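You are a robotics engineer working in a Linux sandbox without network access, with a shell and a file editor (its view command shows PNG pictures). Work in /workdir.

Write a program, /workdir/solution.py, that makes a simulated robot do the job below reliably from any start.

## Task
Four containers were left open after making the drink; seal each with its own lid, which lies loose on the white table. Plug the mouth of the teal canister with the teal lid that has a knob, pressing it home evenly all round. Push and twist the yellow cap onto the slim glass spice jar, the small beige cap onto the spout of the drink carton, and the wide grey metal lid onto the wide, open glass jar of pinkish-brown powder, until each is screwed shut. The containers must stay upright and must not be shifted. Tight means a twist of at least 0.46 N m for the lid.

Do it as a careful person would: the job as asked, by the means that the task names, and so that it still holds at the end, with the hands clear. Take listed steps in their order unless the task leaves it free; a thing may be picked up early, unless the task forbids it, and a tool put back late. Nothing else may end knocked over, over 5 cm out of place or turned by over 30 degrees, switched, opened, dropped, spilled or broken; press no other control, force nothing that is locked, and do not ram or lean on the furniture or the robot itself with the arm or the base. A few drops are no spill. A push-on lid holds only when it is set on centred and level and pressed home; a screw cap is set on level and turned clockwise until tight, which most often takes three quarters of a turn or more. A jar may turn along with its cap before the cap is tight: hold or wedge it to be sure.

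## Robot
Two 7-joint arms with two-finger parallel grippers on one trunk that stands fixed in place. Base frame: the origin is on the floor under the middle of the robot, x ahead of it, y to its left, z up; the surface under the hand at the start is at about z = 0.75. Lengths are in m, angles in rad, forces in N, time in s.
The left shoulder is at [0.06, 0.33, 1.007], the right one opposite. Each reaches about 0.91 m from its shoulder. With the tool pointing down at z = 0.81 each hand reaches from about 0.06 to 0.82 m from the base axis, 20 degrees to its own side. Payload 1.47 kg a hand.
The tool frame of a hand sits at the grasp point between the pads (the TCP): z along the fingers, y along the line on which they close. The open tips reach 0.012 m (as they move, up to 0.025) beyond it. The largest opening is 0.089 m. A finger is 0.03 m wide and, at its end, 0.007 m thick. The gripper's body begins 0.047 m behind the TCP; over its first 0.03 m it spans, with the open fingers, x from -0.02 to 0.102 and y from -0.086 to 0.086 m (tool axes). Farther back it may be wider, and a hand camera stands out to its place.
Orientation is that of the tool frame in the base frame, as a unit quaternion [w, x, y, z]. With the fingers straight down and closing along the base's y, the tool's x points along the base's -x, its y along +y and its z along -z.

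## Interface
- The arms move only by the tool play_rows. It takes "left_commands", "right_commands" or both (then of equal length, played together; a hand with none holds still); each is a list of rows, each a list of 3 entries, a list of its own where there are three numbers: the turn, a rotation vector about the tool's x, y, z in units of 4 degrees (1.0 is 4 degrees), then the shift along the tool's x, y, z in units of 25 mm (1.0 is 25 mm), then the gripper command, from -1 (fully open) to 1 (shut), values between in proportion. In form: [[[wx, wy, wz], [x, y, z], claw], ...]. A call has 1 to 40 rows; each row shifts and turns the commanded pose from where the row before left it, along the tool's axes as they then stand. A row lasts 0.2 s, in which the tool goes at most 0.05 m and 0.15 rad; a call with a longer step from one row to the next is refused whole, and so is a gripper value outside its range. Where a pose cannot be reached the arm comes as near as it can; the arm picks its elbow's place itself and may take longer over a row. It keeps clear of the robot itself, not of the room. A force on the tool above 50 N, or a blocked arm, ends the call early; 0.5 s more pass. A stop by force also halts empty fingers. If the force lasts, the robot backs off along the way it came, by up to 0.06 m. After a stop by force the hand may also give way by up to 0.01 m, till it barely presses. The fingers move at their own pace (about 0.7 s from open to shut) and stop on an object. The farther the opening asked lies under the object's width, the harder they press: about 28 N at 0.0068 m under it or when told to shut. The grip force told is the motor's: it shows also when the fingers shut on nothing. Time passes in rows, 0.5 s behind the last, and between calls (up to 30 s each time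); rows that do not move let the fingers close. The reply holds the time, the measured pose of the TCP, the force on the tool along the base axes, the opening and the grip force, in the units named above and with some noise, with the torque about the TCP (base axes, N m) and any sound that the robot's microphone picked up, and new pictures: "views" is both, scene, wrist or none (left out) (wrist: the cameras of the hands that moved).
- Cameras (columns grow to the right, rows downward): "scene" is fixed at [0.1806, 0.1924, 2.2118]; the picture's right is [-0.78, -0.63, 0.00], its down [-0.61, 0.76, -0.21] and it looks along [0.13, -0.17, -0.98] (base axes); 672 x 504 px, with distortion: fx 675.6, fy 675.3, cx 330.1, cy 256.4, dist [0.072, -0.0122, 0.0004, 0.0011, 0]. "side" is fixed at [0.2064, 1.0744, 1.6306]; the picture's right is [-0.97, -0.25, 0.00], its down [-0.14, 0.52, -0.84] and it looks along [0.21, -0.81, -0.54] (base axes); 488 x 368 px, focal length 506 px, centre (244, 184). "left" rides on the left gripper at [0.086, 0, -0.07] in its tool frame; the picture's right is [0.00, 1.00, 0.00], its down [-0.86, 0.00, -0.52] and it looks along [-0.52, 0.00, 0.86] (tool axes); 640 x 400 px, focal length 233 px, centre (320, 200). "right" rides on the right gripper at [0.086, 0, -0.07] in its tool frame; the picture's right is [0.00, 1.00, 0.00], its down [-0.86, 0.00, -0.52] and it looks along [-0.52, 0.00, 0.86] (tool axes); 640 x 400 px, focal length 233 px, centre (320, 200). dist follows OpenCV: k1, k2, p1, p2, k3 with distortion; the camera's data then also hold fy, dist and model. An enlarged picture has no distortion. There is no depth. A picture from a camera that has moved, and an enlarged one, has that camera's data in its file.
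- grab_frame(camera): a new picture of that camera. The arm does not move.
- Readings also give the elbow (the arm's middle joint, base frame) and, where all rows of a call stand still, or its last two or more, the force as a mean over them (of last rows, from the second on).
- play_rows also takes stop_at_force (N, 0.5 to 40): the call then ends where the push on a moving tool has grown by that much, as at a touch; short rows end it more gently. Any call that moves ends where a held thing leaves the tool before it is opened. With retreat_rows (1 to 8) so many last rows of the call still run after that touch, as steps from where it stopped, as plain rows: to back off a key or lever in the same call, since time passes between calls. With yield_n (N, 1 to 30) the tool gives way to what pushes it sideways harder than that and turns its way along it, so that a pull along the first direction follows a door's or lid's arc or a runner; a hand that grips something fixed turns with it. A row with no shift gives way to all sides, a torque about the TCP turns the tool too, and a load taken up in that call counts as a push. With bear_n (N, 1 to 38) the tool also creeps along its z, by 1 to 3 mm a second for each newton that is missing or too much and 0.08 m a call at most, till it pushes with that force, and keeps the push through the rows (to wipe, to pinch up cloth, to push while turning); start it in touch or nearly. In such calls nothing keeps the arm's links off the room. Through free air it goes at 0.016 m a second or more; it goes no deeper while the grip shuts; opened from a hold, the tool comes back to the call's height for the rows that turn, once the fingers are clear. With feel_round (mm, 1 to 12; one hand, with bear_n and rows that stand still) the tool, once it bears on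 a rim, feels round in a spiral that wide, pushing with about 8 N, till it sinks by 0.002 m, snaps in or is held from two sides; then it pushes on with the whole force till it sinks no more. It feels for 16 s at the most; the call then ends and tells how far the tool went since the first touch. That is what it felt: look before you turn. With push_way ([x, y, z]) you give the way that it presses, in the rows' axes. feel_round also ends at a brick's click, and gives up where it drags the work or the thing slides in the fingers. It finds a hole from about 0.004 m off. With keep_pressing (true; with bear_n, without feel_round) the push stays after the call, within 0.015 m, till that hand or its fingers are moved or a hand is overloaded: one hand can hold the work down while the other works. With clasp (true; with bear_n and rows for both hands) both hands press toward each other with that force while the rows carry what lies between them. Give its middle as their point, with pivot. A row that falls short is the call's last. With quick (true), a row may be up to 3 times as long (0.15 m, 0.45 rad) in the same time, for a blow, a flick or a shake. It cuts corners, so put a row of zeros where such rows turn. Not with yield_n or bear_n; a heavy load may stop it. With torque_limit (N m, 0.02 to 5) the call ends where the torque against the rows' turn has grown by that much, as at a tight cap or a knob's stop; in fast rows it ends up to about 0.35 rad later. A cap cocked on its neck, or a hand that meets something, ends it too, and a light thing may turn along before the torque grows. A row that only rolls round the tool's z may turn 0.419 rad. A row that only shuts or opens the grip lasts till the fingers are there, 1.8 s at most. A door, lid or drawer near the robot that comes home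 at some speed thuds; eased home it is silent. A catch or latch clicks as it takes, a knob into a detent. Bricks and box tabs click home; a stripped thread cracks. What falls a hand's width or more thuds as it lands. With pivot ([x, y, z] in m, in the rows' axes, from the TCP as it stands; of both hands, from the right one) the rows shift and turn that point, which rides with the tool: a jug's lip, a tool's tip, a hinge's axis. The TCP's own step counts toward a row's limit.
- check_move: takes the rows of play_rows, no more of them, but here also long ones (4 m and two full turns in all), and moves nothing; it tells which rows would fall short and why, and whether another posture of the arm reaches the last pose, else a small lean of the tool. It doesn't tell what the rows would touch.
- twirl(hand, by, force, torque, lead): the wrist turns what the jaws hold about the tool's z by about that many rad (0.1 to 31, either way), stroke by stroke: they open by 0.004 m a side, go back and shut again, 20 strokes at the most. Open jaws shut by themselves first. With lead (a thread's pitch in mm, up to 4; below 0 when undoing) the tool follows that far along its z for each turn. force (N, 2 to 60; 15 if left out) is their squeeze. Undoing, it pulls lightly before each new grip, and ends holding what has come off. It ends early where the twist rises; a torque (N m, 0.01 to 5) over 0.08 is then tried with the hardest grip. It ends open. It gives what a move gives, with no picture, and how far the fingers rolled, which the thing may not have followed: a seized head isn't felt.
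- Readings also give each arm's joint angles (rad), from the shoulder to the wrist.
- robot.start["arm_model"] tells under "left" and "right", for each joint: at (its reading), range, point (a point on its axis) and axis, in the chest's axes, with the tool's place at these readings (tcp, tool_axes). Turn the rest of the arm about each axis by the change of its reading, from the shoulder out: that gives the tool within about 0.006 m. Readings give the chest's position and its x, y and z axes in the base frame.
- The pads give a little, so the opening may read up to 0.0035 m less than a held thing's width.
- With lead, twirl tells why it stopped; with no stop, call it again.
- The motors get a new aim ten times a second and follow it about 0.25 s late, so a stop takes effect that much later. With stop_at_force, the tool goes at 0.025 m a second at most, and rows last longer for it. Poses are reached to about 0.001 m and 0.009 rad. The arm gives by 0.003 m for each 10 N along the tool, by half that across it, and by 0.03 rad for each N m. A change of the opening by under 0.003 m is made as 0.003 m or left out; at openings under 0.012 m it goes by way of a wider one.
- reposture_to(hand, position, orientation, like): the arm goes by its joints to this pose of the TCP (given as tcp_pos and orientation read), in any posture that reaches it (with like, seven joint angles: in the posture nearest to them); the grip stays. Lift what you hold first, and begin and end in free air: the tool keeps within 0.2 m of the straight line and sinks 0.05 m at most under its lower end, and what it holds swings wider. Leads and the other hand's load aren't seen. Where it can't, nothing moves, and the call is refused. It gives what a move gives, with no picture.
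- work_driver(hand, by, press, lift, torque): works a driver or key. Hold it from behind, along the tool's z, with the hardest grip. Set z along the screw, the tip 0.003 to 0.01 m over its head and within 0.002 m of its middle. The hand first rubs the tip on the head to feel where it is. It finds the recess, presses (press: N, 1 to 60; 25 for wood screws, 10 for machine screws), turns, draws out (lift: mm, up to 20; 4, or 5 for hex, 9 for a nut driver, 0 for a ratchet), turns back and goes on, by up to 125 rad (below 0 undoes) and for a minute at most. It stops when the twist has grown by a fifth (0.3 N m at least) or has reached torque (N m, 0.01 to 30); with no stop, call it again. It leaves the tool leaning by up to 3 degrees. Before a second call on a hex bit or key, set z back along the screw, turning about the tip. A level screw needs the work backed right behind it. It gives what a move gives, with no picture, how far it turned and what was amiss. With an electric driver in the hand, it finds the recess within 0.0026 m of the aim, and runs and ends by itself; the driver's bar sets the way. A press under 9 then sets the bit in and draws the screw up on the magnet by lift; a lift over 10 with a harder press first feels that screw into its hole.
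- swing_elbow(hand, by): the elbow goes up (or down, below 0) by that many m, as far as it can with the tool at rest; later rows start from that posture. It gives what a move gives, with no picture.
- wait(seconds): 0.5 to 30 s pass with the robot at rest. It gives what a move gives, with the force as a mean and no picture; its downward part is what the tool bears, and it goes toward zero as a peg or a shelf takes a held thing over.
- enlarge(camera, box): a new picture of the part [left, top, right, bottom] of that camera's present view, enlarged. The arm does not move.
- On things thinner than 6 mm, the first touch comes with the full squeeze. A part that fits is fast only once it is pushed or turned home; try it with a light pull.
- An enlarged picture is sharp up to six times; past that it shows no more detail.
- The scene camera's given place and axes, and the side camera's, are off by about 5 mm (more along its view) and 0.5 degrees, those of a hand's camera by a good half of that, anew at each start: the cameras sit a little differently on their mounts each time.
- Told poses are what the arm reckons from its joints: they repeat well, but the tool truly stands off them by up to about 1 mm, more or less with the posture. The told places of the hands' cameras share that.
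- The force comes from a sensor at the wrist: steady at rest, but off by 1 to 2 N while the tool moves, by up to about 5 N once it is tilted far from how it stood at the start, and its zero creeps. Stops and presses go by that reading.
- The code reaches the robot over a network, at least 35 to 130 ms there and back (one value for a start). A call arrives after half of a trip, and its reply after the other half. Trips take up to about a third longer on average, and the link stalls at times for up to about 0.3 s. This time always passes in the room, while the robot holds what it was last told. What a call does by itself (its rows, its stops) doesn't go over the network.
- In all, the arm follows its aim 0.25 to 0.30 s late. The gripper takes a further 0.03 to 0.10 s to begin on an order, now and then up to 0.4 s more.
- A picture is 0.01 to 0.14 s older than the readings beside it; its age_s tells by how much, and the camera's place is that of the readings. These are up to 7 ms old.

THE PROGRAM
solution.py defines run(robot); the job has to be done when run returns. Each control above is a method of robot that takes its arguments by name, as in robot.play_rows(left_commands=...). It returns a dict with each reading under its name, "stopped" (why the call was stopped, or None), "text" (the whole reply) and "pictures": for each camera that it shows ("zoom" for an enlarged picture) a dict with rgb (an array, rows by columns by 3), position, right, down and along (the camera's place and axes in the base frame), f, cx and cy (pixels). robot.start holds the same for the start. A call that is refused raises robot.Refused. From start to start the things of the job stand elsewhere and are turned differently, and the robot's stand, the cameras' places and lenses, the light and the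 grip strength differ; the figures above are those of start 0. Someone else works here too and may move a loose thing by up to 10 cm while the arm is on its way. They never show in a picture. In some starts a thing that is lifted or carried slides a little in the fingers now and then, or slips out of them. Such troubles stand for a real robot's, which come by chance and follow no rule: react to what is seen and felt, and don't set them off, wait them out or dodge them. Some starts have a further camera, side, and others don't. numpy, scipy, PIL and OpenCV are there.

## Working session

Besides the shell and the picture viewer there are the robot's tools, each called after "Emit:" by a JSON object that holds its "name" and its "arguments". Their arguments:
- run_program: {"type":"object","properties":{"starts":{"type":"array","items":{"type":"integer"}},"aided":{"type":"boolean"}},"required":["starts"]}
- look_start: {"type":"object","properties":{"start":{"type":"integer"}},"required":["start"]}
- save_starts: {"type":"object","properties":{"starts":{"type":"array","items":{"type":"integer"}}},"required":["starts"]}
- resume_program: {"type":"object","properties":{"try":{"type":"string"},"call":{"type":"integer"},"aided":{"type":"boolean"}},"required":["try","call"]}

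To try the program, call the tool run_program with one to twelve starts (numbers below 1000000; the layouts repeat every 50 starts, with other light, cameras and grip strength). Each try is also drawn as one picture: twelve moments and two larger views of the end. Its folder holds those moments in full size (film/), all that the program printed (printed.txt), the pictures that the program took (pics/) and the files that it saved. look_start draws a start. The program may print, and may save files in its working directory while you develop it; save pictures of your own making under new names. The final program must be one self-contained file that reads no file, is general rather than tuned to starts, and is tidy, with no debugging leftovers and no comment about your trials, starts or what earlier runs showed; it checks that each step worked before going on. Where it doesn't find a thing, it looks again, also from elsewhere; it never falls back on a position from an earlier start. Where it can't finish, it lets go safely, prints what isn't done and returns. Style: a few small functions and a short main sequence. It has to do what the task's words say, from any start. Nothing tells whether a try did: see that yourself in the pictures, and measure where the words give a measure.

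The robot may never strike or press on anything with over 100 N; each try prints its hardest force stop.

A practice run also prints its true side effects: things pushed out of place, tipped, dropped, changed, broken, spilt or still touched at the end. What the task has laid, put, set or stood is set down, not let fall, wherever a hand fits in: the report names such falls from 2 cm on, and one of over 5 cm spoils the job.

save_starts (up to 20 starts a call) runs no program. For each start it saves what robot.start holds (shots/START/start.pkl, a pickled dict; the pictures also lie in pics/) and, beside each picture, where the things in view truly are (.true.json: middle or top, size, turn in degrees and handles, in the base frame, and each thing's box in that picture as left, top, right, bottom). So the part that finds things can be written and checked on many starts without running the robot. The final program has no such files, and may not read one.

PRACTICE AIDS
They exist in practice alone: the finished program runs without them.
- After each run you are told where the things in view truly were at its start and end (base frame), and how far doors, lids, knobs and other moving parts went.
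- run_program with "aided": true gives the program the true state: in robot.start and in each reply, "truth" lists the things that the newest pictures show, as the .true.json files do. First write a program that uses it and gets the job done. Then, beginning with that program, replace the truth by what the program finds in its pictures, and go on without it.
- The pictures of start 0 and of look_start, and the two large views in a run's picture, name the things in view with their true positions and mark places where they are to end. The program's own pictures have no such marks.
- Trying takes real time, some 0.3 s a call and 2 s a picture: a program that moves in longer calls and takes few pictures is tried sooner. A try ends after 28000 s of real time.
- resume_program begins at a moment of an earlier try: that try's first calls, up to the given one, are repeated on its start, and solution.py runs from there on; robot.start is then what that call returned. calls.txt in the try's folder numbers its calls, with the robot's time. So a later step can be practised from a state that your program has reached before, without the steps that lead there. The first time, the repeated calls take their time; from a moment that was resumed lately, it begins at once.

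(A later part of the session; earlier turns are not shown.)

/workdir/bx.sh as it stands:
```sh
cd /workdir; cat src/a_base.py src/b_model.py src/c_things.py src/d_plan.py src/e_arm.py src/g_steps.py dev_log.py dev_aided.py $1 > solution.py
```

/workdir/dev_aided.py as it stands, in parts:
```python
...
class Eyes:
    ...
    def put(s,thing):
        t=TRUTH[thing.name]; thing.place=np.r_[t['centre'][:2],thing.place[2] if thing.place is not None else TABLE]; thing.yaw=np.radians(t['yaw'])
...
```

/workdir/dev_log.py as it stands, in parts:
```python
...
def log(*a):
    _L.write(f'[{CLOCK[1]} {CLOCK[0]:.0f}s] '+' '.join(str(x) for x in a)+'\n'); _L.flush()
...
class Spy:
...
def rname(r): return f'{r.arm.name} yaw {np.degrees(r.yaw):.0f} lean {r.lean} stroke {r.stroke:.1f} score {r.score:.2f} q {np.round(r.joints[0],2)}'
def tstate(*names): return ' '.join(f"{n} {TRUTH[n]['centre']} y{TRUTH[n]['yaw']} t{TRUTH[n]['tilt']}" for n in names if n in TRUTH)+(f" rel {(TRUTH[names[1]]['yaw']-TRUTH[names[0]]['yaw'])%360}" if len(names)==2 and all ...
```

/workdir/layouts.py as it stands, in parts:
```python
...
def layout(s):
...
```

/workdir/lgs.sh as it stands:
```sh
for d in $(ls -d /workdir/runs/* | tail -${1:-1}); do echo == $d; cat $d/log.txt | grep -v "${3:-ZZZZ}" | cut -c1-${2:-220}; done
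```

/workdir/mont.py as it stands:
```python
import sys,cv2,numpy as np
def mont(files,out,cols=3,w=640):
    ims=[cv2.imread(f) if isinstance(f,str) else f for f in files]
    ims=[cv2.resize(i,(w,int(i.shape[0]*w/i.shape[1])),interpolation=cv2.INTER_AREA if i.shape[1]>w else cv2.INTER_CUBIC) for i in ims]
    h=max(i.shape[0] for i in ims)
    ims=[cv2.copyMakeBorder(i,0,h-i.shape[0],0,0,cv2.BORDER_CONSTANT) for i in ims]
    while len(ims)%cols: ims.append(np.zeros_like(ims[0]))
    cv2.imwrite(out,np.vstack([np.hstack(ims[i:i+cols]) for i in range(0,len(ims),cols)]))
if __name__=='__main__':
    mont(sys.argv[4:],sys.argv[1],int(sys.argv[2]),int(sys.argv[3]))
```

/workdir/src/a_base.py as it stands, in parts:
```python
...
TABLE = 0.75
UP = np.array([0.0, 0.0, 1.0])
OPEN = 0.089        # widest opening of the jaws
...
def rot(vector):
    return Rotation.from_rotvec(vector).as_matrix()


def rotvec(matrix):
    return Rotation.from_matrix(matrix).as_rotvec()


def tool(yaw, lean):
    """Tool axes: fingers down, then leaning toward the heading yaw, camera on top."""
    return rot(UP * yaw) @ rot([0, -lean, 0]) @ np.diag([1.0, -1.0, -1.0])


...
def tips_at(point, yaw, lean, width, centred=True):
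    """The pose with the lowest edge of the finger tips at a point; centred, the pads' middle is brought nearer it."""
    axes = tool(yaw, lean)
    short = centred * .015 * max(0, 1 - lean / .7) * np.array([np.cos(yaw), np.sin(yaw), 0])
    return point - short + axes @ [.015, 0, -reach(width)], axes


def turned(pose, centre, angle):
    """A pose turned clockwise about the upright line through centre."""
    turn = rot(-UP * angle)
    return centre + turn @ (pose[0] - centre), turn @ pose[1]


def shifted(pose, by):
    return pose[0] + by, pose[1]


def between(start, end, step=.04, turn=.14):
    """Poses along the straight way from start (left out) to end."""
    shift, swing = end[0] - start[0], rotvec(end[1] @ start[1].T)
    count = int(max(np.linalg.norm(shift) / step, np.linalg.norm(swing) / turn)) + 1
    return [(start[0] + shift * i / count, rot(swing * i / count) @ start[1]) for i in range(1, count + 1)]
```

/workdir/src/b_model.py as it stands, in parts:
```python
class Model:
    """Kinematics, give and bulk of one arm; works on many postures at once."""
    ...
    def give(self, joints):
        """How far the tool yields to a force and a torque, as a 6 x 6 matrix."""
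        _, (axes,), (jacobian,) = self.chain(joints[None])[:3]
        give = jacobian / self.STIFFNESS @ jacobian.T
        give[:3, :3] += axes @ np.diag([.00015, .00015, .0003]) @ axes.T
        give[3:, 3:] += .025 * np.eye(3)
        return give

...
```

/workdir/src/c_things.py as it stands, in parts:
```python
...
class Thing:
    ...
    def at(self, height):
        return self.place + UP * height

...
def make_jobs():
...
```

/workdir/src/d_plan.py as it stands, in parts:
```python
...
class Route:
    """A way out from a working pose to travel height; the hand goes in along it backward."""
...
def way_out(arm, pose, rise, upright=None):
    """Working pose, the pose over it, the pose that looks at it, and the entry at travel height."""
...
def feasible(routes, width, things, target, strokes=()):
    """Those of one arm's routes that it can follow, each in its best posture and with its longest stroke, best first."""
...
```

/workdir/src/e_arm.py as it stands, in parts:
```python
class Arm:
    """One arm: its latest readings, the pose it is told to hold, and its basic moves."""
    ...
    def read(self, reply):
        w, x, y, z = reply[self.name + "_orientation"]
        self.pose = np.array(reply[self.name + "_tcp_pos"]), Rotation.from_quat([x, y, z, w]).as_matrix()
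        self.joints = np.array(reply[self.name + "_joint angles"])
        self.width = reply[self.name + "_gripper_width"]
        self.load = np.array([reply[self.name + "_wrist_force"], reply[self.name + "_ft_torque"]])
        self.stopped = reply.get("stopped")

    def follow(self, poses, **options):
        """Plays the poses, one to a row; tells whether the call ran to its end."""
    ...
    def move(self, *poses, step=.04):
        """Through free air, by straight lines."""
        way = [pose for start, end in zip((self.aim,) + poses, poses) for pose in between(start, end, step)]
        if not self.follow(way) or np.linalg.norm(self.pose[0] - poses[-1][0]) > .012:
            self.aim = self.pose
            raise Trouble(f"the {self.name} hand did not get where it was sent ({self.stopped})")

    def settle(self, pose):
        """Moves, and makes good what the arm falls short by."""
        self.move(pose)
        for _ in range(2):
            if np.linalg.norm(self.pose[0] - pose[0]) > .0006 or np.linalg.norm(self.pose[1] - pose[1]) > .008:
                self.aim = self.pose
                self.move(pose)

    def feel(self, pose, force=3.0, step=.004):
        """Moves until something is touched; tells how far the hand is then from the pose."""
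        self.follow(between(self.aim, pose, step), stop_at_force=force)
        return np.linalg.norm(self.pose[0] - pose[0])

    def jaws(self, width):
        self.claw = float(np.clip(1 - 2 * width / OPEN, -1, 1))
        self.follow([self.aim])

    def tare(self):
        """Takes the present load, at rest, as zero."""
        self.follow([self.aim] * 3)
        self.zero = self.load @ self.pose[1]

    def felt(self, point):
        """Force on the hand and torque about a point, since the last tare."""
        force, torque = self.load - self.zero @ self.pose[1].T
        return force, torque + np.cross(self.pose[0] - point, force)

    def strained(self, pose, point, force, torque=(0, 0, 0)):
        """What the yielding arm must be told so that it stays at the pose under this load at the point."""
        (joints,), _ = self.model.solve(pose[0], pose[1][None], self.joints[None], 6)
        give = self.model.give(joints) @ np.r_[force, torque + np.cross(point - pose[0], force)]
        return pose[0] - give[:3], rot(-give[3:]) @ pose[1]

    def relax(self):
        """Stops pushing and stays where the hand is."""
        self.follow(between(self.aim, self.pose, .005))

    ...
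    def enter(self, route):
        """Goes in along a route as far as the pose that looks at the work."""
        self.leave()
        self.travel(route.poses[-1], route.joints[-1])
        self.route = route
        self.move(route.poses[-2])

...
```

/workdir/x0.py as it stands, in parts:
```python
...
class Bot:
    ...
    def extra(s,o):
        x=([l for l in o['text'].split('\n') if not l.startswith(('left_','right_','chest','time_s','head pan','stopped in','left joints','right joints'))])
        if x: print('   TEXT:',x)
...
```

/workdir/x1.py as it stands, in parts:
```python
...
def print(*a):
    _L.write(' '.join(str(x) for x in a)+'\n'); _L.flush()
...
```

```bash
cd /workdir && cat > dev_f7.py <<'EOF'
def setup(robot):
    global arms,eyes,jobs,things
    robot=Spy(robot); arms=[Arm(robot,'left'),Arm(robot,'right')]; eyes=Eyes(robot)
    for a in arms: a.claw=1-2*min(OPEN,a.width)/OPEN
    jobs=make_jobs(); things=[t for j in jobs for t in (j.lid,j.container)]
    return robot
def run(robot):
    robot=setup(robot); arm=arms[0]; job=jobs[3]; lid=job.lid
    lid.place=np.array([.786,.201,TABLE+job.seat]); job.container.place=np.array([.786,.201,TABLE])
    def st(): robot.grab_frame(camera='left'); return tstate('wide jar','grey lid')
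    for width,lean,lim in ((.054,.35,None),(.054,.9,None),(.054,.9,.5)):
        route=Route(arm,-.05,lean,[])
        arm.move(shifted(arm.pose,UP*.03)); st(); eyes.put(lid)
        pose=tips_at(lid.at(lid.height),route.yaw,lean,width,0); arm.move(shifted(pose,UP*.03)); arm.jaws(.07); arm.jaws(width); arm.settle(shifted(pose,UP*.008)); arm.tare(); log('bias',arm.load.ravel()); arm.feel(shifted(pose,UP*-.006),step=.002)
        arm.jaws(width+.002)
        top=lid.at(lid.height); pose=arm.pose; extra=np.zeros((2,3))
        log('give',arm.model.give(arm.joints)[:3,2]*1000, arm.model.give(arm.joints)[3:,2])
        def aim(N,a,tq=0): return arm.strained(turned(pose,top,a),top,UP*N+rot(-UP*a)@extra[0],rot(-UP*a)@extra[1]+UP*tq)
        for N,a in ((10,0),(24,0),(24,.03),(24,.05),(24,.06)):
            P=aim(N,a); arm.follow(between(arm.aim,P,.005,.03)+[P]*3); f,t=arm.felt(top)
            h=np.cross(pose[1][:,1],UP); extra+=[UP*N-f,-(t@h)*h]
            log(lean,N,a,'rot',rotvec(arm.pose[1]@pose[1].T),f,t,arm.width)
        peak=45
        way=[aim(N,.06) for N in np.linspace(24,peak,6)[1:]]+[aim(peak,a) for a in np.linspace(.06,.22,7)]+[aim(peak,.22)]*3
        o=arm.follow(way,**({'torque_limit':lim} if lim else {})); f,t=arm.felt(top)
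        log('PEAK',o,arm.stopped,'rot',rotvec(arm.pose[1]@pose[1].T),f,t,arm.width,'raw',arm.load.ravel())
        if o:
            for a in (.26,.30):
                P=aim(peak,a); o=arm.follow(between(arm.aim,P,.005,.03)+[P]*3); f,t=arm.felt(top)
                log(lean,a,o,'rot',rotvec(arm.pose[1]@pose[1].T),f,t,arm.width)
                if not o: break
        arm.relax(); arm.follow(between(arm.aim,shifted(arm.pose,UP*.01),.005)); log(st())
EOF
sh bx.sh dev_f7.py; tail -5 runs/026_start32/calls.txt | cut -c1-150; sed -n 410,418p runs/026_start32/calls.txt | cut -c1-150
```

```text
453 589.1 s play_rows
454 589.2 s grab_frame
455 589.2 s grab_frame
456 592.0 s play_rows
457 593.7 s reposture_to
410 518.0 s play_rows
411 520.0 s play_rows
412 521.4 s play_rows
413 529.5 s play_rows
414 531.3 s play_rows
415 532.2 s play_rows
416 532.3 s grab_frame
417 532.3 s grab_frame
418 533.5 s play_rows
```

Emit:
{"name": "resume_program", "arguments": {"try": "026_start32", "call": 415, "aided": true}}

```text
start 32: the program crashed; ended at 588 s after 37 calls; force stops 1, the hardest at 54 N; side effects: carob jar/cap is still touched; picture: runs/028_start32/film.png
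truly, at the start (base frame, m): canister middle [0.405, -0.099, 0.817], turned -63.0 degrees; spice jar middle [0.537, 0.035, 0.8], turned 111.0 degrees; almond drink carton middle [0.514, -0.357, 0.851], turned -56.0 degrees; carob jar middle [0.789, 0.203, 0.801], turned -105.0 degrees; lid middle [0.543, 0.27, 0.759], turned -90.0 degrees; lid middle [0.473, -0.23, 0.755], turned -90.0 degrees
truly, at the end (base frame, m): canister middle [0.405, -0.099, 0.817], turned -63.0 degrees; spice jar middle [0.537, 0.034, 0.8], turned 59.0 degrees; almond drink carton middle [0.513, -0.356, 0.851], turned -56.0 degrees; carob jar middle [0.779, 0.197, 0.804], turned -109.0 degrees; lid middle [0.78, 0.192, 0.851], turned 42.0 degrees; small dish middle [0.817, 0.09, 0.763], turned -90.0 degrees; painted mug middle [0.893, -0.048, 0.801], turned -90.0 degrees; syrup bottle flip lid middle [1.075, 0.17, 0.921], turned to -0.0 degrees (shut 0.0, open 150.0); syrup bottle middle [1.075, 0.17, 0.833], turned -96.0 degrees; lid middle [0.537, 0.034, 0.845], turned -29.0 degrees; lid middle [0.513, -0.356, 0.951], turned -55.0 degrees; kitchen scale tare button middle [0.672, 0.49, 0.769], slid to -0.0 (shut 0.0, open 0.002); kitchen scale middle [0.755, 0.55, 0.759], turned -87.0 degrees; lid middle [1.05, 0.48, 0.859], turned -82.0 degrees; almonds jar middle [1.05, 0.48, 0.806], turned -82.0 degrees; teaspoon middle [0.813, -0.15, 0.757], turned -90.0 degrees
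truly, parts that move: syrup bottle flip lid turns from 0 (shut) to 150 (open) degrees: -0 at the start, -0 to -0 on the way, -0 at the end; kitchen scale tare button slides from 0 (shut) to 2 (open) mm: -0 at the start, -0 to -0 on the way, -0 at the end
Traceback (most recent call last):
  File "solution.py", line 709, in run
    o=arm.follow(way,**({'torque_limit':lim} if lim else {})); f,t=arm.felt(top)
  File "solution.py", line 331, in follow
    self.read(self.robot.play_rows(**{self.name + "_commands": rows}, **options))
              ~~~~~~~~~~~~~~~~~~~~^^^^^^^^^^^^^^^^^^^^^^^^^^^^^^^^^^^^^^^^^^^^^^
  File "solution.py", line 621, in g
    try: o=f(**k)
           ~^^^^^
Refused: row 1 steps farther than a row can; nothing moved
```

```bash
cd /workdir && sh lgs.sh 1 250
```

```text
== /workdir/runs/028_start32
[9 542s] bias [ 0.4   0.1   0.    0.02  0.05 -0.01]
[11 545s] give [ 0.2589 -0.0513  1.1007] [-0.0003 -0.0014 -0.    ]
[12 546s] 0.35 10 0 rot [-0.0051 -0.0081 -0.007 ] [ 1.3994 -0.4973  8.6978] [ 0.0609 -0.0052  0.0773] 0.0547
[13 548s] 0.35 24 0 rot [ 0.0005 -0.0063 -0.004 ] [ 0.2996 -0.0985 22.998 ] [ 0.0838 -0.0142  0.0394] 0.0573
[14 551s] 0.35 24 0.03 rot [-0.0008 -0.0042 -0.0306] [-0.9028 -0.3878 25.699 ] [0.0105 0.0203 0.2167] 0.0547
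[15 552s] 0.35 24 0.05 rot [-0.0014 -0.0045 -0.0511] [ 1.4954 -0.0796 22.7989] [-0.1233 -0.0161  0.2309] 0.0544
[16 553s] 0.35 24 0.06 rot [ 0.0004 -0.0045 -0.0609] [-2.1053  0.3244 24.6987] [-0.031  -0.0436  0.2694] 0.0547
[17 558s]    TEXT: play_rows ['stops so far: 1', 'stopped in row 15 (left hand): the arm was blocked; the commanded pose is now the measured one']
[17 558s] PEAK False stopped in row 15 (left hand): the arm was blocked; the commanded pose is now the measured one rot [-0.0165  0.0001 -0.2086] [ 0.188  -0.8151  2.5015] [ 0.1643 -0.0193  0.0249] 0.064 raw [ 0.6  -0.8   2.5   0.18  0.04  0.02]
[18 559s]    TEXT: play_rows ['stopped in row 1 (left hand): the held thing left the tool; the commanded pose is now the measured one']
[20 560s] wide jar [0.786, 0.2, 0.801] y-125.0 t0 grey lid [0.786, 0.2, 0.849] y26.0 t0 rel 151.0
[29 570s] bias [ 0.6  -0.5  -0.4   0.08 -0.01  0.06]
[31 573s] give [ 0.245  -0.0448  1.0291] [-0.0004 -0.0015 -0.    ]
[32 575s] 0.9 10 0 rot [-0.0062  0.0028  0.0037] [ 0.6949 -0.1052  8.2987] [-0.2293  0.0456  0.0112] 0.056
[33 578s] 0.9 24 0 rot [-0.0223 -0.0013  0.0048] [ 3.2927 -0.2995 21.2882] [-0.6296  0.0554 -0.0469] 0.0592
[34 580s]    TEXT: play_rows ['stopped in row 4 (left hand): the held thing left the tool; the commanded pose is now the measured one']
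[34 580s] 0.9 24 0.03 rot [-0.0478  0.0001 -0.0298] [0.0109 0.7309 3.3756] [-0.2018 -0.068  -0.0554] 0.0563
[35 584s]    TEXT: play_rows ['stops so far: 2', 'stopped in row 14 (left hand): the arm was blocked; the commanded pose is now the measured one']
[35 584s] 0.9 24 0.05 rot [-0.0552 -0.0024 -0.0423] [ 0.5165 -0.459   4.67  ] [-0.0177  0.1008  0.0511] 0.048
[36 588s]    TEXT: play_rows ['stops so far: 3, the hardest at 54 N', 'stopped in row 14 (left hand): the force on the tool passed its limit at 54 N (the readings are from after the stop); the commanded pose is now the me']
[36 588s] 0.9 24 0.06 rot [-0.0625 -0.004  -0.0502] [-0.2798 -0.3518  6.1651] [-0.0523  0.0492  0.0209] 0.0528
[37 588s] REFUSED play_rows row 1 steps farther than a row can; nothing moved
```

```bash
cd /workdir && cat > /tmp/d.py <<'EOF'
import sys; sys.path.insert(0,'/workdir')
import numpy as np
from layouts import layout
rows=[]
for s in range(35):
    L=layout(s)
    k=[k for k in L if 'carob' in k or 'wide' in k][0]
    c=np.array(L[k]['centre'] if isinstance(L[k],dict) else L[k])
    rows.append((np.linalg.norm([c[0]-.06,c[1]+.33,.2]),np.hypot(c[0]-.06,c[1]-.33),s,c[0],c[1]))
for r in sorted(rows): print('R %.3f Lh %.3f s%d (%.3f %.3f)'%r, end=' | ')
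EOF
python /tmp/d.py; cat layouts.py
```

```text
R 0.634 Lh 0.538 s5 (0.522 0.055) | R 0.811 Lh 0.569 s34 (0.619 0.222) | R 0.849 Lh 0.691 s15 (0.728 0.155) | R 0.864 Lh 0.738 s17 (0.768 0.123) | R 0.866 Lh 0.761 s0 (0.785 0.100) | R 0.878 Lh 0.639 s21 (0.693 0.245) | R 0.880 Lh 0.680 s7 (0.729 0.206) | R 0.881 Lh 0.840 s4 (0.842 0.022) | R 0.888 Lh 0.769 s9 (0.800 0.119) | R 0.893 Lh 0.791 s19 (0.817 0.100) | R 0.902 Lh 0.735 s11 (0.779 0.176) | R 0.915 Lh 0.768 s18 (0.808 0.157) | R 0.916 Lh 0.754 s25 (0.798 0.174) | R 0.916 Lh 0.712 s2 (0.764 0.221) | R 0.920 Lh 0.685 s27 (0.741 0.255) | R 0.925 Lh 0.740 s32 (0.789 0.203) | R 0.931 Lh 0.630 s10 (0.690 0.325) | R 0.937 Lh 0.693 s13 (0.750 0.271) | R 0.939 Lh 0.705 s1 (0.762 0.260) | R 0.947 Lh 0.796 s3 (0.840 0.169) | R 0.956 Lh 0.752 s16 (0.806 0.233) | R 0.960 Lh 0.616 s14 (0.674 0.381) | R 0.963 Lh 0.788 s31 (0.838 0.202) | R 0.969 Lh 0.800 s24 (0.849 0.196) | R 0.970 Lh 0.811 s22 (0.858 0.183) | R 0.975 Lh 0.687 s30 (0.747 0.332) | R 0.992 Lh 0.741 s20 (0.800 0.300) | R 1.010 Lh 0.726 s26 (0.786 0.343) | R 1.011 Lh 0.797 s6 (0.854 0.263) | R 1.011 Lh 0.819 s8 (0.874 0.236) | R 1.012 Lh 0.787 s23 (0.845 0.277) | R 1.020 Lh 0.827 s28 (0.882 0.240) | R 1.042 Lh 0.848 s12 (0.904 0.248) | R 1.077 Lh 0.854 s33 (0.913 0.296) | R 1.104 Lh 0.873 s29 (0.933 0.316) | import json,glob,pickle,numpy as np
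def layout(s):
    seen={}
    for f in glob.glob(f'/workdir/shots/{s}/pics/*.true.json'):
        ts=json.load(open(f))['things']
        for t in ts:
            if 'size' in t and t['centre'][2]<.858: seen[t['name'][:6]+str(int(round(t['size'][0]*1000)))]=t
    L={}
    for n,k in (('canister','canist106'),('spice jar','spice 43'),('carton','almond90'),('wide jar','carob 72')):
        L[n]=seen[k]['centre'][:2]+[np.radians(seen[k]['yaw'])] if k in seen else None
    offs={'yellow cap':('lid39',(0,0)),'beige cap':('lid27',(-.07,-.5)),'grey lid':('lid61',(.08,.09)),'teal lid':('lid112',(.15,-.18))}
    off=None
    for n,(k,b) in offs.items():
        if k in seen: off=np.array(seen[k]['centre'][:2])-b
    if off is None: off={24:np.array([.5,.22]),26:np.array([.5,.22])}[s%50]; L['guess']=1
    for n,(k,b) in offs.items(): L[n]=list(off+b)+[0]
    return L
```

```bash
cd /workdir && cat p1.py
```

```text
import time,sys
exec(''.join(open(f'src/{n}.py').read() for n in ('a_base','b_model','c_things','d_plan')))
from layouts import *
class A:
    def __init__(s,st,n): s.name=n; s.model=Model(st,n)
for s in map(int,sys.argv[1:]):
    st=pickle.load(open(f'shots/{s}/start.pkl','rb')); L=layout(s); arms=[A(st,'left'),A(st,'right')]
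    jobs=make_jobs(); things=[t for j in jobs for t in (j.lid,j.container)]
    for t in things: t.place=np.r_[L[t.name][:2],TABLE]; t.yaw=L[t.name][2]
    out=f'{s:2d} '; t0=time.time()
    f=lambda r:f'{r.arm.name[0]}{r.lean:.2f}'
    for j in jobs:
        try: a,b=plan_carry(arms,j,things); out+=f'| {f(a)} {a.score:.1f} {b.score:.1f} s{b.stroke:.1f} '
        except Trouble: out+='| NOCARRY            '
        j.lid.place=j.container.at(j.seat)
        if j.screwed:
            tw=plan_teamwork(arms,j,things); out+=f'H{f(tw[0])} {tw[0].score:4.1f} {f(tw[1])} {tw[1].score:.1f} ' if tw else '-------------------- '
    print(out,f'{time.time()-t0:.0f}s',flush=True)
```

```bash
cd /workdir && cat > p3.py <<'EOF'
import time,sys
exec(''.join(open(f'src/{n}.py').read() for n in ('a_base','b_model','c_things','d_plan')))
from layouts import *
class A:
    def __init__(s,st,n): s.name=n; s.model=Model(st,n)
def flat_routes(arm,job,things):
    routes=[]
    for yaw in np.radians(np.arange(-90,91,5)):
        axes=tool(yaw,np.pi/2); place=job.lid.at(job.lid.height+.015)+axes[:,2]*.006
        routes.append(Route(arm,yaw,0,way_out(arm,(place,axes),.04)))
    return feasible(routes,.04,things,[job.container,job.lid],(.15,.3))
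for s in map(int,sys.argv[1:]):
    st=pickle.load(open(f'shots/{s}/start.pkl','rb')); L=layout(s); arms=[A(st,'left'),A(st,'right')]
    jobs=make_jobs(); things=[t for j in jobs for t in (j.lid,j.container)]
    for t in things: t.place=np.r_[L[t.name][:2],TABLE]; t.yaw=L[t.name][2]
    for j in jobs: j.lid.place=j.container.at(j.seat)
    out=f'{s:2d} {jobs[3].container.place[:2]} '
    for a in arms:
        r=flat_routes(a,jobs[3],things)
        out+=f'| {len(r)} '+(f'yaw {np.degrees(r[0].yaw):.0f} sc {r[0].score:.2f} st {r[0].stroke} q {np.round(r[0].joints[2],1)} give {a.model.give(r[0].joints[2])[2,2]*1000:.2f}' if r else '')
    print(out,flush=True)
EOF
python p3.py $(seq 0 34); python - <<'EOF'
import pickle,numpy as np
st=pickle.load(open('/workdir/shots/0/start.pkl','rb')); m=st['arm_model']['left']; print(np.array(m['range'])); print(np.round(m['point'],3)); print(m['tcp'])
EOF
```

```text
 0 [0.785 0.1  ] | 14 yaw -60 sc 0.72 st 0.3 q [-0.7  1.7  1.4  1.5  0.4  0.3 -2.1] give 0.88| 0 
 1 [0.762 0.26 ] | 21 yaw -45 sc 0.74 st 0.3 q [-1.1  1.8  1.5  1.8  0.1  0.1 -1.9] give 0.83| 0 
 2 [0.764 0.221] | 18 yaw -50 sc 0.71 st 0.3 q [-1.   1.7  1.4  1.7  0.6  0.2 -2.3] give 0.86| 0 
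 3 [0.84  0.169] | 15 yaw -45 sc 0.72 st 0.3 q [-0.7  1.8  1.6  1.4  0.4  0.1 -2.1] give 0.92| 0 
 4 [0.842 0.022] | 6 yaw -55 sc 0.66 st 0.15 q [-0.3  1.8  1.6  1.   0.3  0.2 -2.1] give 0.90| 0 
 5 [0.522 0.055] | 33 yaw 30 sc 0.68 st 0.3 q [ 1.2  0.7 -0.3  2.1 -1.5  1.4  2.7] give 0.51| 24 yaw -40 sc 0.69 st 0.3 q [ 1.4  1.  -0.5  1.5 -1.1  1.5  2.3] give 0.64
 6 [0.854 0.263] | 10 yaw -45 sc 0.75 st 0.3 q [-0.8  1.8  1.6  1.3  0.   0.3 -1.9] give 0.89| 0 
 7 [0.729 0.206] | 17 yaw -45 sc 0.69 st 0.3 q [-1.1  1.8  1.6  1.9  1.  -0.1 -2.8] give 0.84| 0 
 8 [0.874 0.236] | 8 yaw -40 sc 0.72 st 0.3 q [-0.6  1.8  1.6  1.2  0.3  0.1 -2.1] give 0.91| 0 
 9 [0.8   0.119] | 9 yaw 20 sc 0.40 st 0.15 q [ 1.2  1.7 -1.5  1.5 -0.6  0.1  2.3] give 0.91| 0 
10 [0.69  0.325] | 24 yaw -75 sc 0.69 st 0.3 q [-0.8  1.1  0.6  1.4  1.1  1.4 -2.3] give 0.69| 0 
11 [0.779 0.176] | 16 yaw -55 sc 0.71 st 0.3 q [-0.8  1.6  1.4  1.6  0.6  0.3 -2.2] give 0.87| 0 
12 [0.904 0.248] | 9 yaw -35 sc 0.67 st 0.15 q [-0.5  1.9  1.7  1.   0.   0.1 -1.9] give 0.91| 0 
13 [0.75  0.271] | 21 yaw -40 sc 0.69 st 0.3 q [-1.1  1.7  1.5  1.8  1.1  0.  -2.8] give 0.86| 0 
14 [0.674 0.381] | 45 yaw 85 sc 0.69 st 0.3 q [ 0.7  1.1 -0.5  1.4 -1.   1.5  2.3] give 0.67| 0 
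15 [0.728 0.155] | 20 yaw -50 sc 0.68 st 0.3 q [-0.9  1.7  1.5  1.8  1.1  0.  -2.8] give 0.86| 0 
16 [0.806 0.233] | 8 yaw -65 sc 0.52 st 0.15 q [-0.5  1.3  0.7  1.1  1.1  1.  -2.2] give 0.90| 0 
17 [0.768 0.123] | 17 yaw -55 sc 0.72 st 0.3 q [-0.8  1.9  1.5  1.7 -0.   0.1 -1.8] give 0.86| 0 
18 [0.808 0.157] | 14 yaw -55 sc 0.73 st 0.3 q [-0.7  1.7  1.5  1.4  0.3  0.3 -2.1] give 0.89| 0 
19 [0.817 0.1  ] | 10 yaw -50 sc 0.72 st 0.3 q [-0.6  1.8  1.6  1.4  0.3  0.1 -2.1] give 0.91| 0 
20 [0.8 0.3] | 16 yaw -45 sc 0.72 st 0.3 q [-1.   1.7  1.4  1.6  0.4  0.2 -2.1] give 0.87| 0 
21 [0.693 0.245] | 30 yaw -80 sc 0.69 st 0.3 q [-0.7  1.1  0.6  1.5  1.1  1.3 -2.3] give 0.70| 0 
22 [0.858 0.183] | 15 yaw -45 sc 0.71 st 0.3 q [-0.6  1.7  1.5  1.3  0.4  0.2 -2.2] give 0.91| 0 
23 [0.845 0.277] | 19 yaw -45 sc 0.74 st 0.3 q [-0.8  1.8  1.5  1.3  0.2  0.3 -1.9] give 0.89| 0 
24 [0.849 0.196] | 8 yaw -45 sc 0.71 st 0.3 q [-0.7  1.7  1.5  1.3  0.5  0.2 -2.2] give 0.91| 0 
25 [0.798 0.174] | 14 yaw -55 sc 0.72 st 0.3 q [-0.8  1.6  1.4  1.5  0.5  0.3 -2.2] give 0.88| 0 
26 [0.786 0.343] | 18 yaw -40 sc 0.73 st 0.3 q [-1.1  1.8  1.5  1.7  0.3  0.1 -2.1] give 0.86| 0 
27 [0.741 0.255] | 30 yaw 65 sc 0.69 st 0.3 q [ 0.8  1.2 -0.7  1.2 -1.   1.3  2.2] give 0.79| 0 
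28 [0.882 0.24 ] | 6 yaw -40 sc 0.66 st 0.15 q [-0.6  1.8  1.6  1.2  0.4  0.2 -2.1] give 0.91| 0 
29 [0.933 0.316] | 1 yaw -25 sc 0.18 st 0.15 q [-0.4  1.9  1.9  0.8 -0.4  0.1 -1.7] give 0.94| 0 
30 [0.747 0.332] | 37 yaw 75 sc 0.69 st 0.3 q [ 0.7  1.3 -0.7  1.1 -1.   1.3  2.2] give 0.79| 0 
31 [0.838 0.202] | 6 yaw -55 sc 0.52 st 0.15 q [-0.6  1.5  1.1  1.2  0.9  0.6 -2.3] give 0.91| 0 
32 [0.789 0.203] | 15 yaw -50 sc 0.74 st 0.3 q [-0.9  1.8  1.5  1.6  0.2  0.1 -2. ] give 0.87| 0 
33 [0.913 0.296] | 10 yaw -30 sc 0.54 st 0.15 q [-0.5  1.9  1.8  1.  -0.1  0.1 -1.8] give 0.92| 0 
34 [0.619 0.222] | 30 yaw -90 sc 0.69 st 0.3 q [-0.6  0.9  0.4  1.6  1.1  1.5 -2.4] give 0.57| 10 yaw 5 sc 0.75 st 0.3 q [ 1.7  1.8 -1.6  1.4 -0.   0.2  1.8] give 0.89
[[-3.05433  3.05433]
 [-2.02458  2.05949]
 [-3.05433  3.05433]
 [-0.05236  3.15905]
 [-3.05433  3.05433]
 [-1.65806  3.10669]
 [-3.05433  3.05433]]
[[ 0.06   0.33   0.   ]
 [ 0.06   0.33   0.   ]
 [-0.003  0.414  0.273]
 [ 0.036  0.385  0.292]
 [ 0.302  0.193  0.418]
 [ 0.302  0.193  0.418]
 [ 0.363  0.147  0.321]]
[0.3627, 0.1474, 0.1714]
```

```bash
cd /workdir && cat > dev_f8.py <<'EOF'
def setup(robot):
    global arms,eyes,jobs,things
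    robot=Spy(robot); arms=[Arm(robot,'left'),Arm(robot,'right')]; eyes=Eyes(robot)
    for a in arms: a.claw=1-2*min(OPEN,a.width)/OPEN
    jobs=make_jobs(); things=[t for j in jobs for t in (j.lid,j.container)]
    return robot
def flat_routes(arm,job,things):
    routes=[]
    for yaw in np.radians(np.arange(-90,91,5)):
        axes=tool(yaw,np.pi/2); place=job.lid.at(job.lid.height+.015)+axes[:,2]*.006
        routes.append(Route(arm,yaw,0,way_out(arm,(place,axes),.04)))
    return feasible(routes,.04,things,[job.container,job.lid],(.15,.3))
def run(robot):
    robot=setup(robot); arm=arms[0]; job=jobs[3]; lid=job.lid
    for j,p in zip(jobs,([.405,-.099],[.537,.034],[.513,-.356],[.786,.201])): j.container.place=np.r_[p,TABLE]; j.lid.place=j.container.at(j.seat)
    def st(): robot.grab_frame(camera='left'); return tstate('wide jar','grey lid')
    arm.move(shifted(arm.pose,UP*.08),shifted(arm.pose,np.array([-.15,0,.25])))
    route=flat_routes(arm,job,things)[0]; log(rname(route)); arm.enter(route); arm.jaws(.038); st(); eyes.put(lid)
    arm.settle(route.poses[1]); log(arm.joints); pose=route.poses[0]; arm.settle(shifted(pose,UP*.008)); arm.tare(); log('bias',arm.load.ravel())
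    log('short',arm.feel(shifted(pose,UP*-.01),step=.002),arm.pose[0]-pose[0]); top=lid.at(lid.height); log(np.ravel(arm.felt(top)))
    robot.enlarge(camera='scene',box=[60,20,260,170]); robot.grab_frame(camera='scene')
    pose=arm.pose; extra=np.zeros((2,3))
    def aim(N,a,tq=0): return arm.strained(turned(pose,top,a),top,UP*N+rot(-UP*a)@extra[0],rot(-UP*a)@extra[1]+UP*tq)
    for N,a,g in ((8,0,1),(16,0,1),(16,0,1),(26,0,1),(26,0,1),(26,.03,0),(26,.06,0),(26,.1,0),(26,.15,0),(26,.2,1),(26,.22,0)):
        P=aim(N,a); o=arm.follow(between(arm.aim,P,.005,.03)+[P]*3); f,t=arm.felt(top)
        extra+=g*np.array([UP*N-f,-t*[1,1,0]])
        log(N,a,'rot',rotvec(arm.pose[1]@pose[1].T)@rot(UP*route.yaw),f@rot(UP*route.yaw),t@rot(UP*route.yaw),arm.width,st() if a in(.1,.22) or N==16 else '')
        if not o: break
    arm.relax(); arm.follow(between(arm.aim,shifted(arm.pose,UP*.01),.005)); log(st())
EOF
sh bx.sh dev_f8.py; python - <<'EOF'
import json,glob
for s in (32,0,7,12,29):
    seen={}
    for f in glob.glob(f'/workdir/shots/{s}/pics/*.true.json'):
        for t in json.load(open(f))['things']:
            if 'size' in t: seen[t['name']+str(t['size'][0])]=(t['centre'],t['size'])
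    print(s); [print('   ',k,v) for k,v in seen.items()]
    if s==0: break
EOF
```

```text
32
    canister0.106 ([0.405, -0.099, 0.817], [0.106, 0.106, 0.135])
    spice jar0.043 ([0.537, 0.035, 0.8], [0.043, 0.043, 0.1])
    almond drink carton0.09 ([0.514, -0.357, 0.851], [0.09, 0.061, 0.203])
    carob jar0.072 ([0.789, 0.203, 0.801], [0.072, 0.072, 0.103])
    lid0.039 ([0.543, 0.27, 0.759], [0.039, 0.039, 0.018])
    lid0.027 ([0.473, -0.23, 0.755], [0.027, 0.027, 0.011])
0
    canister0.106 ([0.563, -0.198, 0.817], [0.106, 0.106, 0.135])
    spice jar0.043 ([0.28, 0.123, 0.8], [0.043, 0.043, 0.1])
    almond drink carton0.09 ([0.264, -0.053, 0.851], [0.09, 0.061, 0.203])
    carob jar0.072 ([0.785, 0.1, 0.801], [0.072, 0.072, 0.103])
    lid0.027 ([0.345, -0.28, 0.755], [0.027, 0.027, 0.011])
    lid0.039 ([0.415, 0.22, 0.759], [0.039, 0.039, 0.018])
```

Emit:
{"name": "resume_program", "arguments": {"try": "026_start32", "call": 415, "aided": true}}

```text
start 32: the program ran to its end; ended at 570 s after 32 calls; force stops 0; side effects: none; picture: runs/029_start32/film.png
truly, at the start (base frame, m): canister middle [0.405, -0.099, 0.817], turned -63.0 degrees; spice jar middle [0.537, 0.035, 0.8], turned 111.0 degrees; almond drink carton middle [0.514, -0.357, 0.851], turned -56.0 degrees; carob jar middle [0.789, 0.203, 0.801], turned -105.0 degrees; lid middle [0.543, 0.27, 0.759], turned -90.0 degrees; lid middle [0.473, -0.23, 0.755], turned -90.0 degrees
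truly, at the end (base frame, m): canister middle [0.405, -0.099, 0.817], turned -63.0 degrees; spice jar middle [0.537, 0.034, 0.8], turned 59.0 degrees; almond drink carton middle [0.513, -0.356, 0.851], turned -56.0 degrees; carob jar middle [0.786, 0.203, 0.801], turned -127.0 degrees; lid middle [0.786, 0.203, 0.849], turned 26.0 degrees; small dish middle [0.817, 0.09, 0.763], turned -90.0 degrees; painted mug middle [0.893, -0.048, 0.801], turned -90.0 degrees; syrup bottle flip lid middle [1.075, 0.17, 0.921], turned to -0.0 degrees (shut 0.0, open 150.0); syrup bottle middle [1.075, 0.17, 0.833], turned -96.0 degrees; lid middle [0.537, 0.034, 0.845], turned -29.0 degrees; lid middle [0.513, -0.356, 0.951], turned -55.0 degrees; kitchen scale middle [0.755, 0.55, 0.759], turned -87.0 degrees; lid middle [1.05, 0.48, 0.859], turned -82.0 degrees; teaspoon middle [0.813, -0.15, 0.757], turned -90.0 degrees; almonds jar middle [1.05, 0.48, 0.806], turned -82.0 degrees; cereal bowl middle [0.998, -0.16, 0.784], turned -90.0 degrees
truly, parts that move: syrup bottle flip lid turns from 0 (shut) to 150 (open) degrees: -0 at the start, -0 to -0 on the way, -0 at the end; kitchen scale tare button slides from 0 (shut) to 2 (open) mm: -0 at the start, -0 to -0 on the way, -0 at the end
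```

```bash
cd /workdir && sh lgs.sh 1 250
```

```text
== /workdir/runs/029_start32
[1 535s] left yaw -50 lean 0 stroke 0.3 score 0.74 q [-0.81  1.71  1.43  1.33  0.12  0.65 -1.85]
[8 545s] [-0.318  0.845  0.361  1.574  1.918  0.979 -2.585]
[11 548s] bias [ 0.9  -0.6   0.7   0.09  0.02 -0.06]
[12 550s] short 0.011806731128194274 [0.     0.0004 0.0018]
[12 550s] [ 0.1995  0.301   0.3015  0.0037  0.0222 -0.0479]
[15 552s] 8 0 rot [-0.0019  0.0007 -0.0007] [1.002  1.507  7.6028] [-0.0174  0.0732 -0.0714] 0.0381 
[17 553s] 16 0 rot [-0.001   0.0089 -0.0026] [ 0.8892  0.2936 15.7111] [-0.0901  0.1442  0.042 ] 0.0381 wide jar [0.786, 0.201, 0.801] y-117.0 t0 grey lid [0.786, 0.201, 0.849] y37.0 t0 rel 154.0
[19 555s] 16 0 rot [-0.001   0.0089 -0.0026] [ 0.9658  0.2293 15.6111] [-0.0943  0.1243  0.0316] 0.0381 wide jar [0.786, 0.201, 0.801] y-117.0 t0 grey lid [0.786, 0.201, 0.849] y37.0 t0 rel 154.0
[20 556s] 26 0 rot [-0.0021  0.0146  0.0025] [ 0.3999  0.174  25.0174] [ 0.1684  0.2326 -0.0282] 0.0381 
[21 558s] 26 0 rot [-0.0006  0.0247  0.0025] [ 0.4204  0.6743 26.3275] [-0.0718  0.2736  0.0451] 0.0381 
[22 560s] 26 0.03 rot [-0.0005  0.0279 -0.0241] [-1.0336 -2.2633 27.031 ] [-0.0537  0.2107  0.2574] 0.0381 
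[23 561s] 26 0.06 rot [-0.0005  0.0279 -0.0531] [-0.7842 -1.926  27.6311] [-0.0393  0.22    0.2297] 0.0381 
[25 563s] 26 0.1 rot [ 0.0015  0.0304 -0.0904] [-1.931  -1.0615 27.6334] [-0.0232  0.2354  0.2353] 0.0381 wide jar [0.786, 0.202, 0.801] y-122.0 t0 grey lid [0.786, 0.202, 0.849] y32.0 t0 rel 154.0
[26 564s] 26 0.15 rot [ 0.0015  0.0305 -0.1423] [-0.6302  0.2448 27.6337] [-0.0313  0.2886  0.1926] 0.0381 
[27 566s] 26 0.2 rot [ 0.0015  0.0306 -0.1855] [-3.2755 -0.3652 28.134 ] [0.0151 0.2199 0.1897] 0.0381 
[29 567s] 26 0.22 rot [ 0.0016  0.0337 -0.2057] [ 0.2153 -0.5341 25.3374] [0.0299 0.0576 0.2091] 0.0381 wide jar [0.786, 0.203, 0.801] y-127.0 t0 grey lid [0.786, 0.203, 0.849] y26.0 t0 rel 153.0
[32 570s] wide jar [0.786, 0.203, 0.801] y-127.0 t0 grey lid [0.786, 0.203, 0.849] y26.0 t0 rel 153.0
```

```bash
cd /workdir && ls runs/029_start32/pics runs/029_start32/film | head -50; python mont.py v/m29.png 2 700 $(ls runs/029_start32/pics/*zoom*.png | tail -1) $(ls runs/029_start32/pics/*scene*.png | tail -1) $(ls runs/029_start32/pics/*left*.png | tail -2 | head -1) $(ls runs/029_start32/film/*.png | tail -4 | head -1)
```

```text
runs/029_start32/film:
00_531s.png
01_531s.png
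02_531s.png
03_550s.png
04_550s.png
05_550s.png
06_550s.png
07_550s.png
08_550s.png
09_570s.png
10_570s.png
11_570s.png

runs/029_start32/pics:
468_left.json
468_left.png
476_zoom.json
476_zoom.png
477_scene.json
477_scene.png
480_left.json
480_left.png
482_left.json
482_left.png
488_left.json
488_left.png
492_left.json
492_left.png
495_left.json
495_left.png
```

View /workdir/v/m29.png

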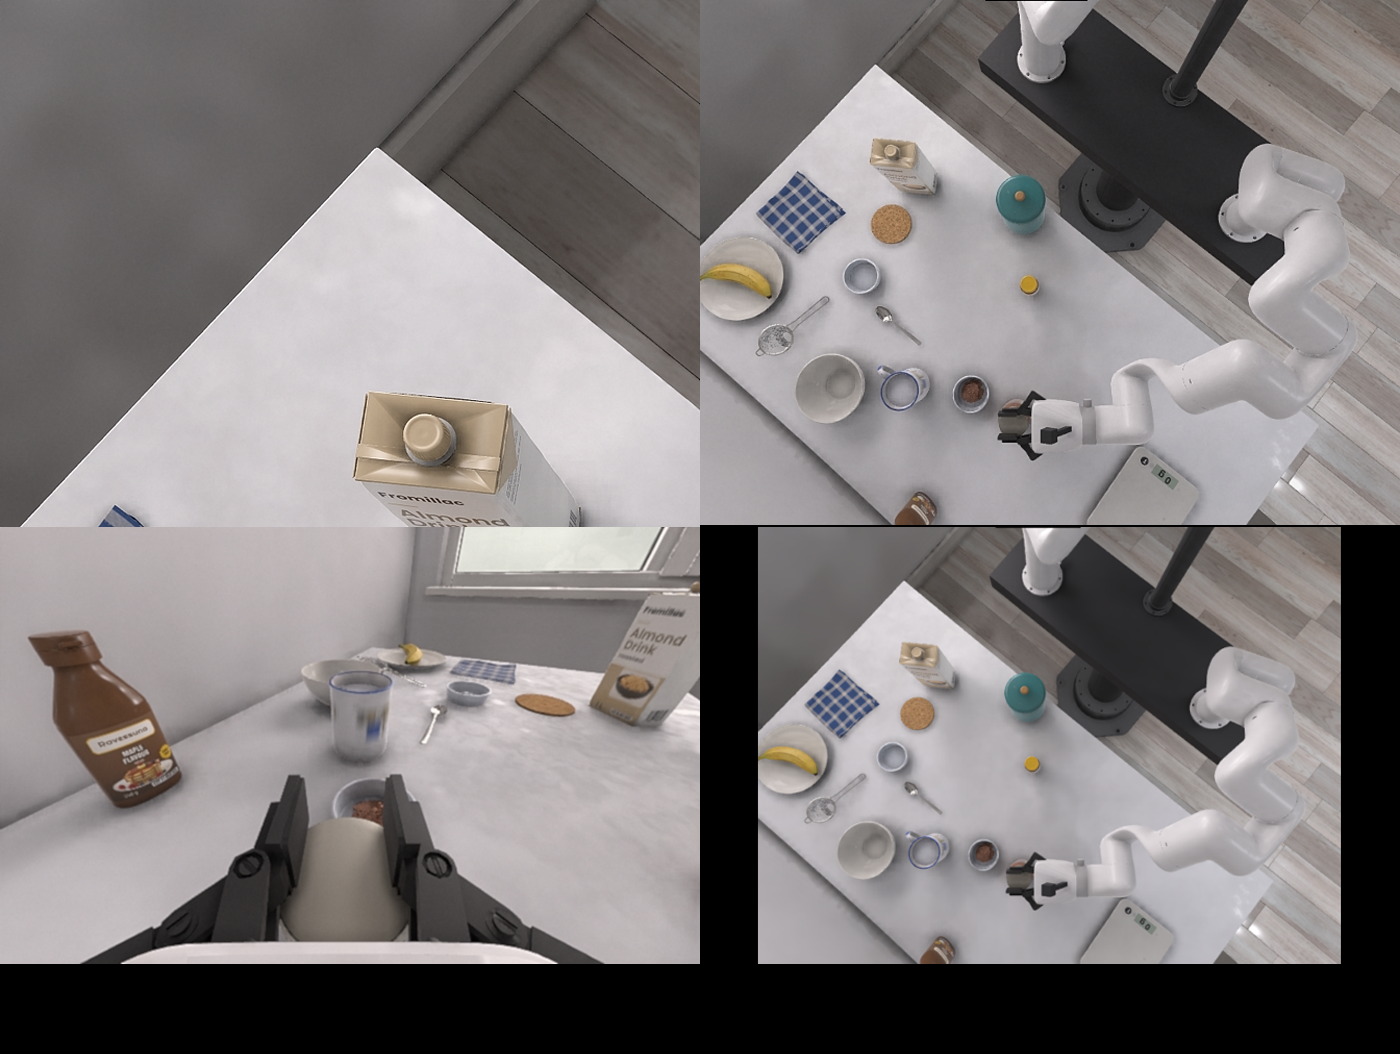

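```bash
cd /workdir && python - <<'EOF'
s=open('dev_f8.py').read()
s=s[:s.index('    arm.settle(route.poses[1])')].replace('+axes[:,2]*.006','+axes[:,2]*.012').replace('np.pi/2','1.55').replace('height+.015','height+.017')
s+='''    arm.settle(route.poses[1]); log(arm.joints); R=rot(UP*route.yaw)
    for peak,lim in ((26,.22),(26,.27),(26,.32),(45,.42),(45,.47),(45,.52),(45,.57)):
        st(); eyes.put(lid); axes=tool(route.yaw,1.55); pose=lid.at(lid.height+.017)+axes[:,2]*.012,axes
        arm.settle(shifted(pose,UP*.005)); arm.tare()
        arm.feel(shifted(pose,UP*-.01),step=.002); d=arm.pose[0]-pose[0]; top=lid.at(lid.height)
        pose=arm.pose; extra=np.zeros((2,3))
        def aim(N,a,tq=0): return arm.strained(turned(pose,top,a),top,UP*N+rot(-UP*a)@extra[0],rot(-UP*a)@extra[1]+UP*tq)
        for N in (12,26):
            P=aim(N,0); o=arm.follow(between(arm.aim,P,.005,.03)+[P]*3); f,t=arm.felt(top)
            h=R[:,0]; extra+=np.array([UP*N-f,-(t@h)*h])
        log(peak,lim,'touch',d,f@R,t@R)
        way=[aim(N,0) for N in np.linspace(26,peak,6)[1:]]*(peak>26)+[aim(peak,a) for a in np.linspace(0,.2,11)]+[aim(N,.2) for N in np.linspace(peak,20,6)[1:]]
        o=arm.follow(way,torque_limit=lim); f,t=arm.felt(top)
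        log('   ->',o,'rot',rotvec(arm.pose[1]@pose[1].T)@R,f@R,t@R)
        arm.relax(); arm.follow(between(arm.aim,shifted(arm.pose,UP*.006),.005)); log('   ',st())
'''
open('dev_f9.py','w').write(s)
EOF
sh bx.sh dev_f9.py
```

```text
(no output)
```

Emit:
{"name": "resume_program", "arguments": {"try": "026_start32", "call": 415, "aided": true}}

```text
start 32: the program ran to its end; ended at 657 s after 89 calls; force stops 0; side effects: none; picture: runs/030_start32/film.png
truly, at the start (base frame, m): canister middle [0.405, -0.099, 0.817], turned -63.0 degrees; spice jar middle [0.537, 0.035, 0.8], turned 111.0 degrees; almond drink carton middle [0.514, -0.357, 0.851], turned -56.0 degrees; carob jar middle [0.789, 0.203, 0.801], turned -105.0 degrees; lid middle [0.543, 0.27, 0.759], turned -90.0 degrees; lid middle [0.473, -0.23, 0.755], turned -90.0 degrees
truly, at the end (base frame, m): canister middle [0.405, -0.099, 0.817], turned -63.0 degrees; spice jar middle [0.537, 0.034, 0.8], turned 59.0 degrees; almond drink carton middle [0.513, -0.356, 0.851], turned -56.0 degrees; carob jar middle [0.784, 0.205, 0.801], turned -168.0 degrees; lid middle [0.784, 0.205, 0.849], turned -18.0 degrees; small dish middle [0.817, 0.09, 0.763], turned -90.0 degrees; painted mug middle [0.893, -0.048, 0.801], turned -90.0 degrees; syrup bottle flip lid middle [1.075, 0.17, 0.921], turned to -0.0 degrees (shut 0.0, open 150.0); syrup bottle middle [1.075, 0.17, 0.833], turned -96.0 degrees; lid middle [0.537, 0.034, 0.845], turned -29.0 degrees; lid middle [0.513, -0.356, 0.951], turned -55.0 degrees; kitchen scale tare button middle [0.672, 0.49, 0.769], slid to -0.0 (shut 0.0, open 0.002); kitchen scale middle [0.755, 0.55, 0.759], turned -87.0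 degrees; lid middle [1.05, 0.48, 0.859], turned -82.0 degrees; teaspoon middle [0.813, -0.15, 0.757], turned -90.0 degrees; almonds jar middle [1.05, 0.48, 0.806], turned -82.0 degrees
truly, parts that move: syrup bottle flip lid turns from 0 (shut) to 150 (open) degrees: -0 at the start, -0 to -0 on the way, -0 at the end; kitchen scale tare button slides from 0 (shut) to 2 (open) mm: -0 at the start, -0 to -0 on the way, -0 at the end
```

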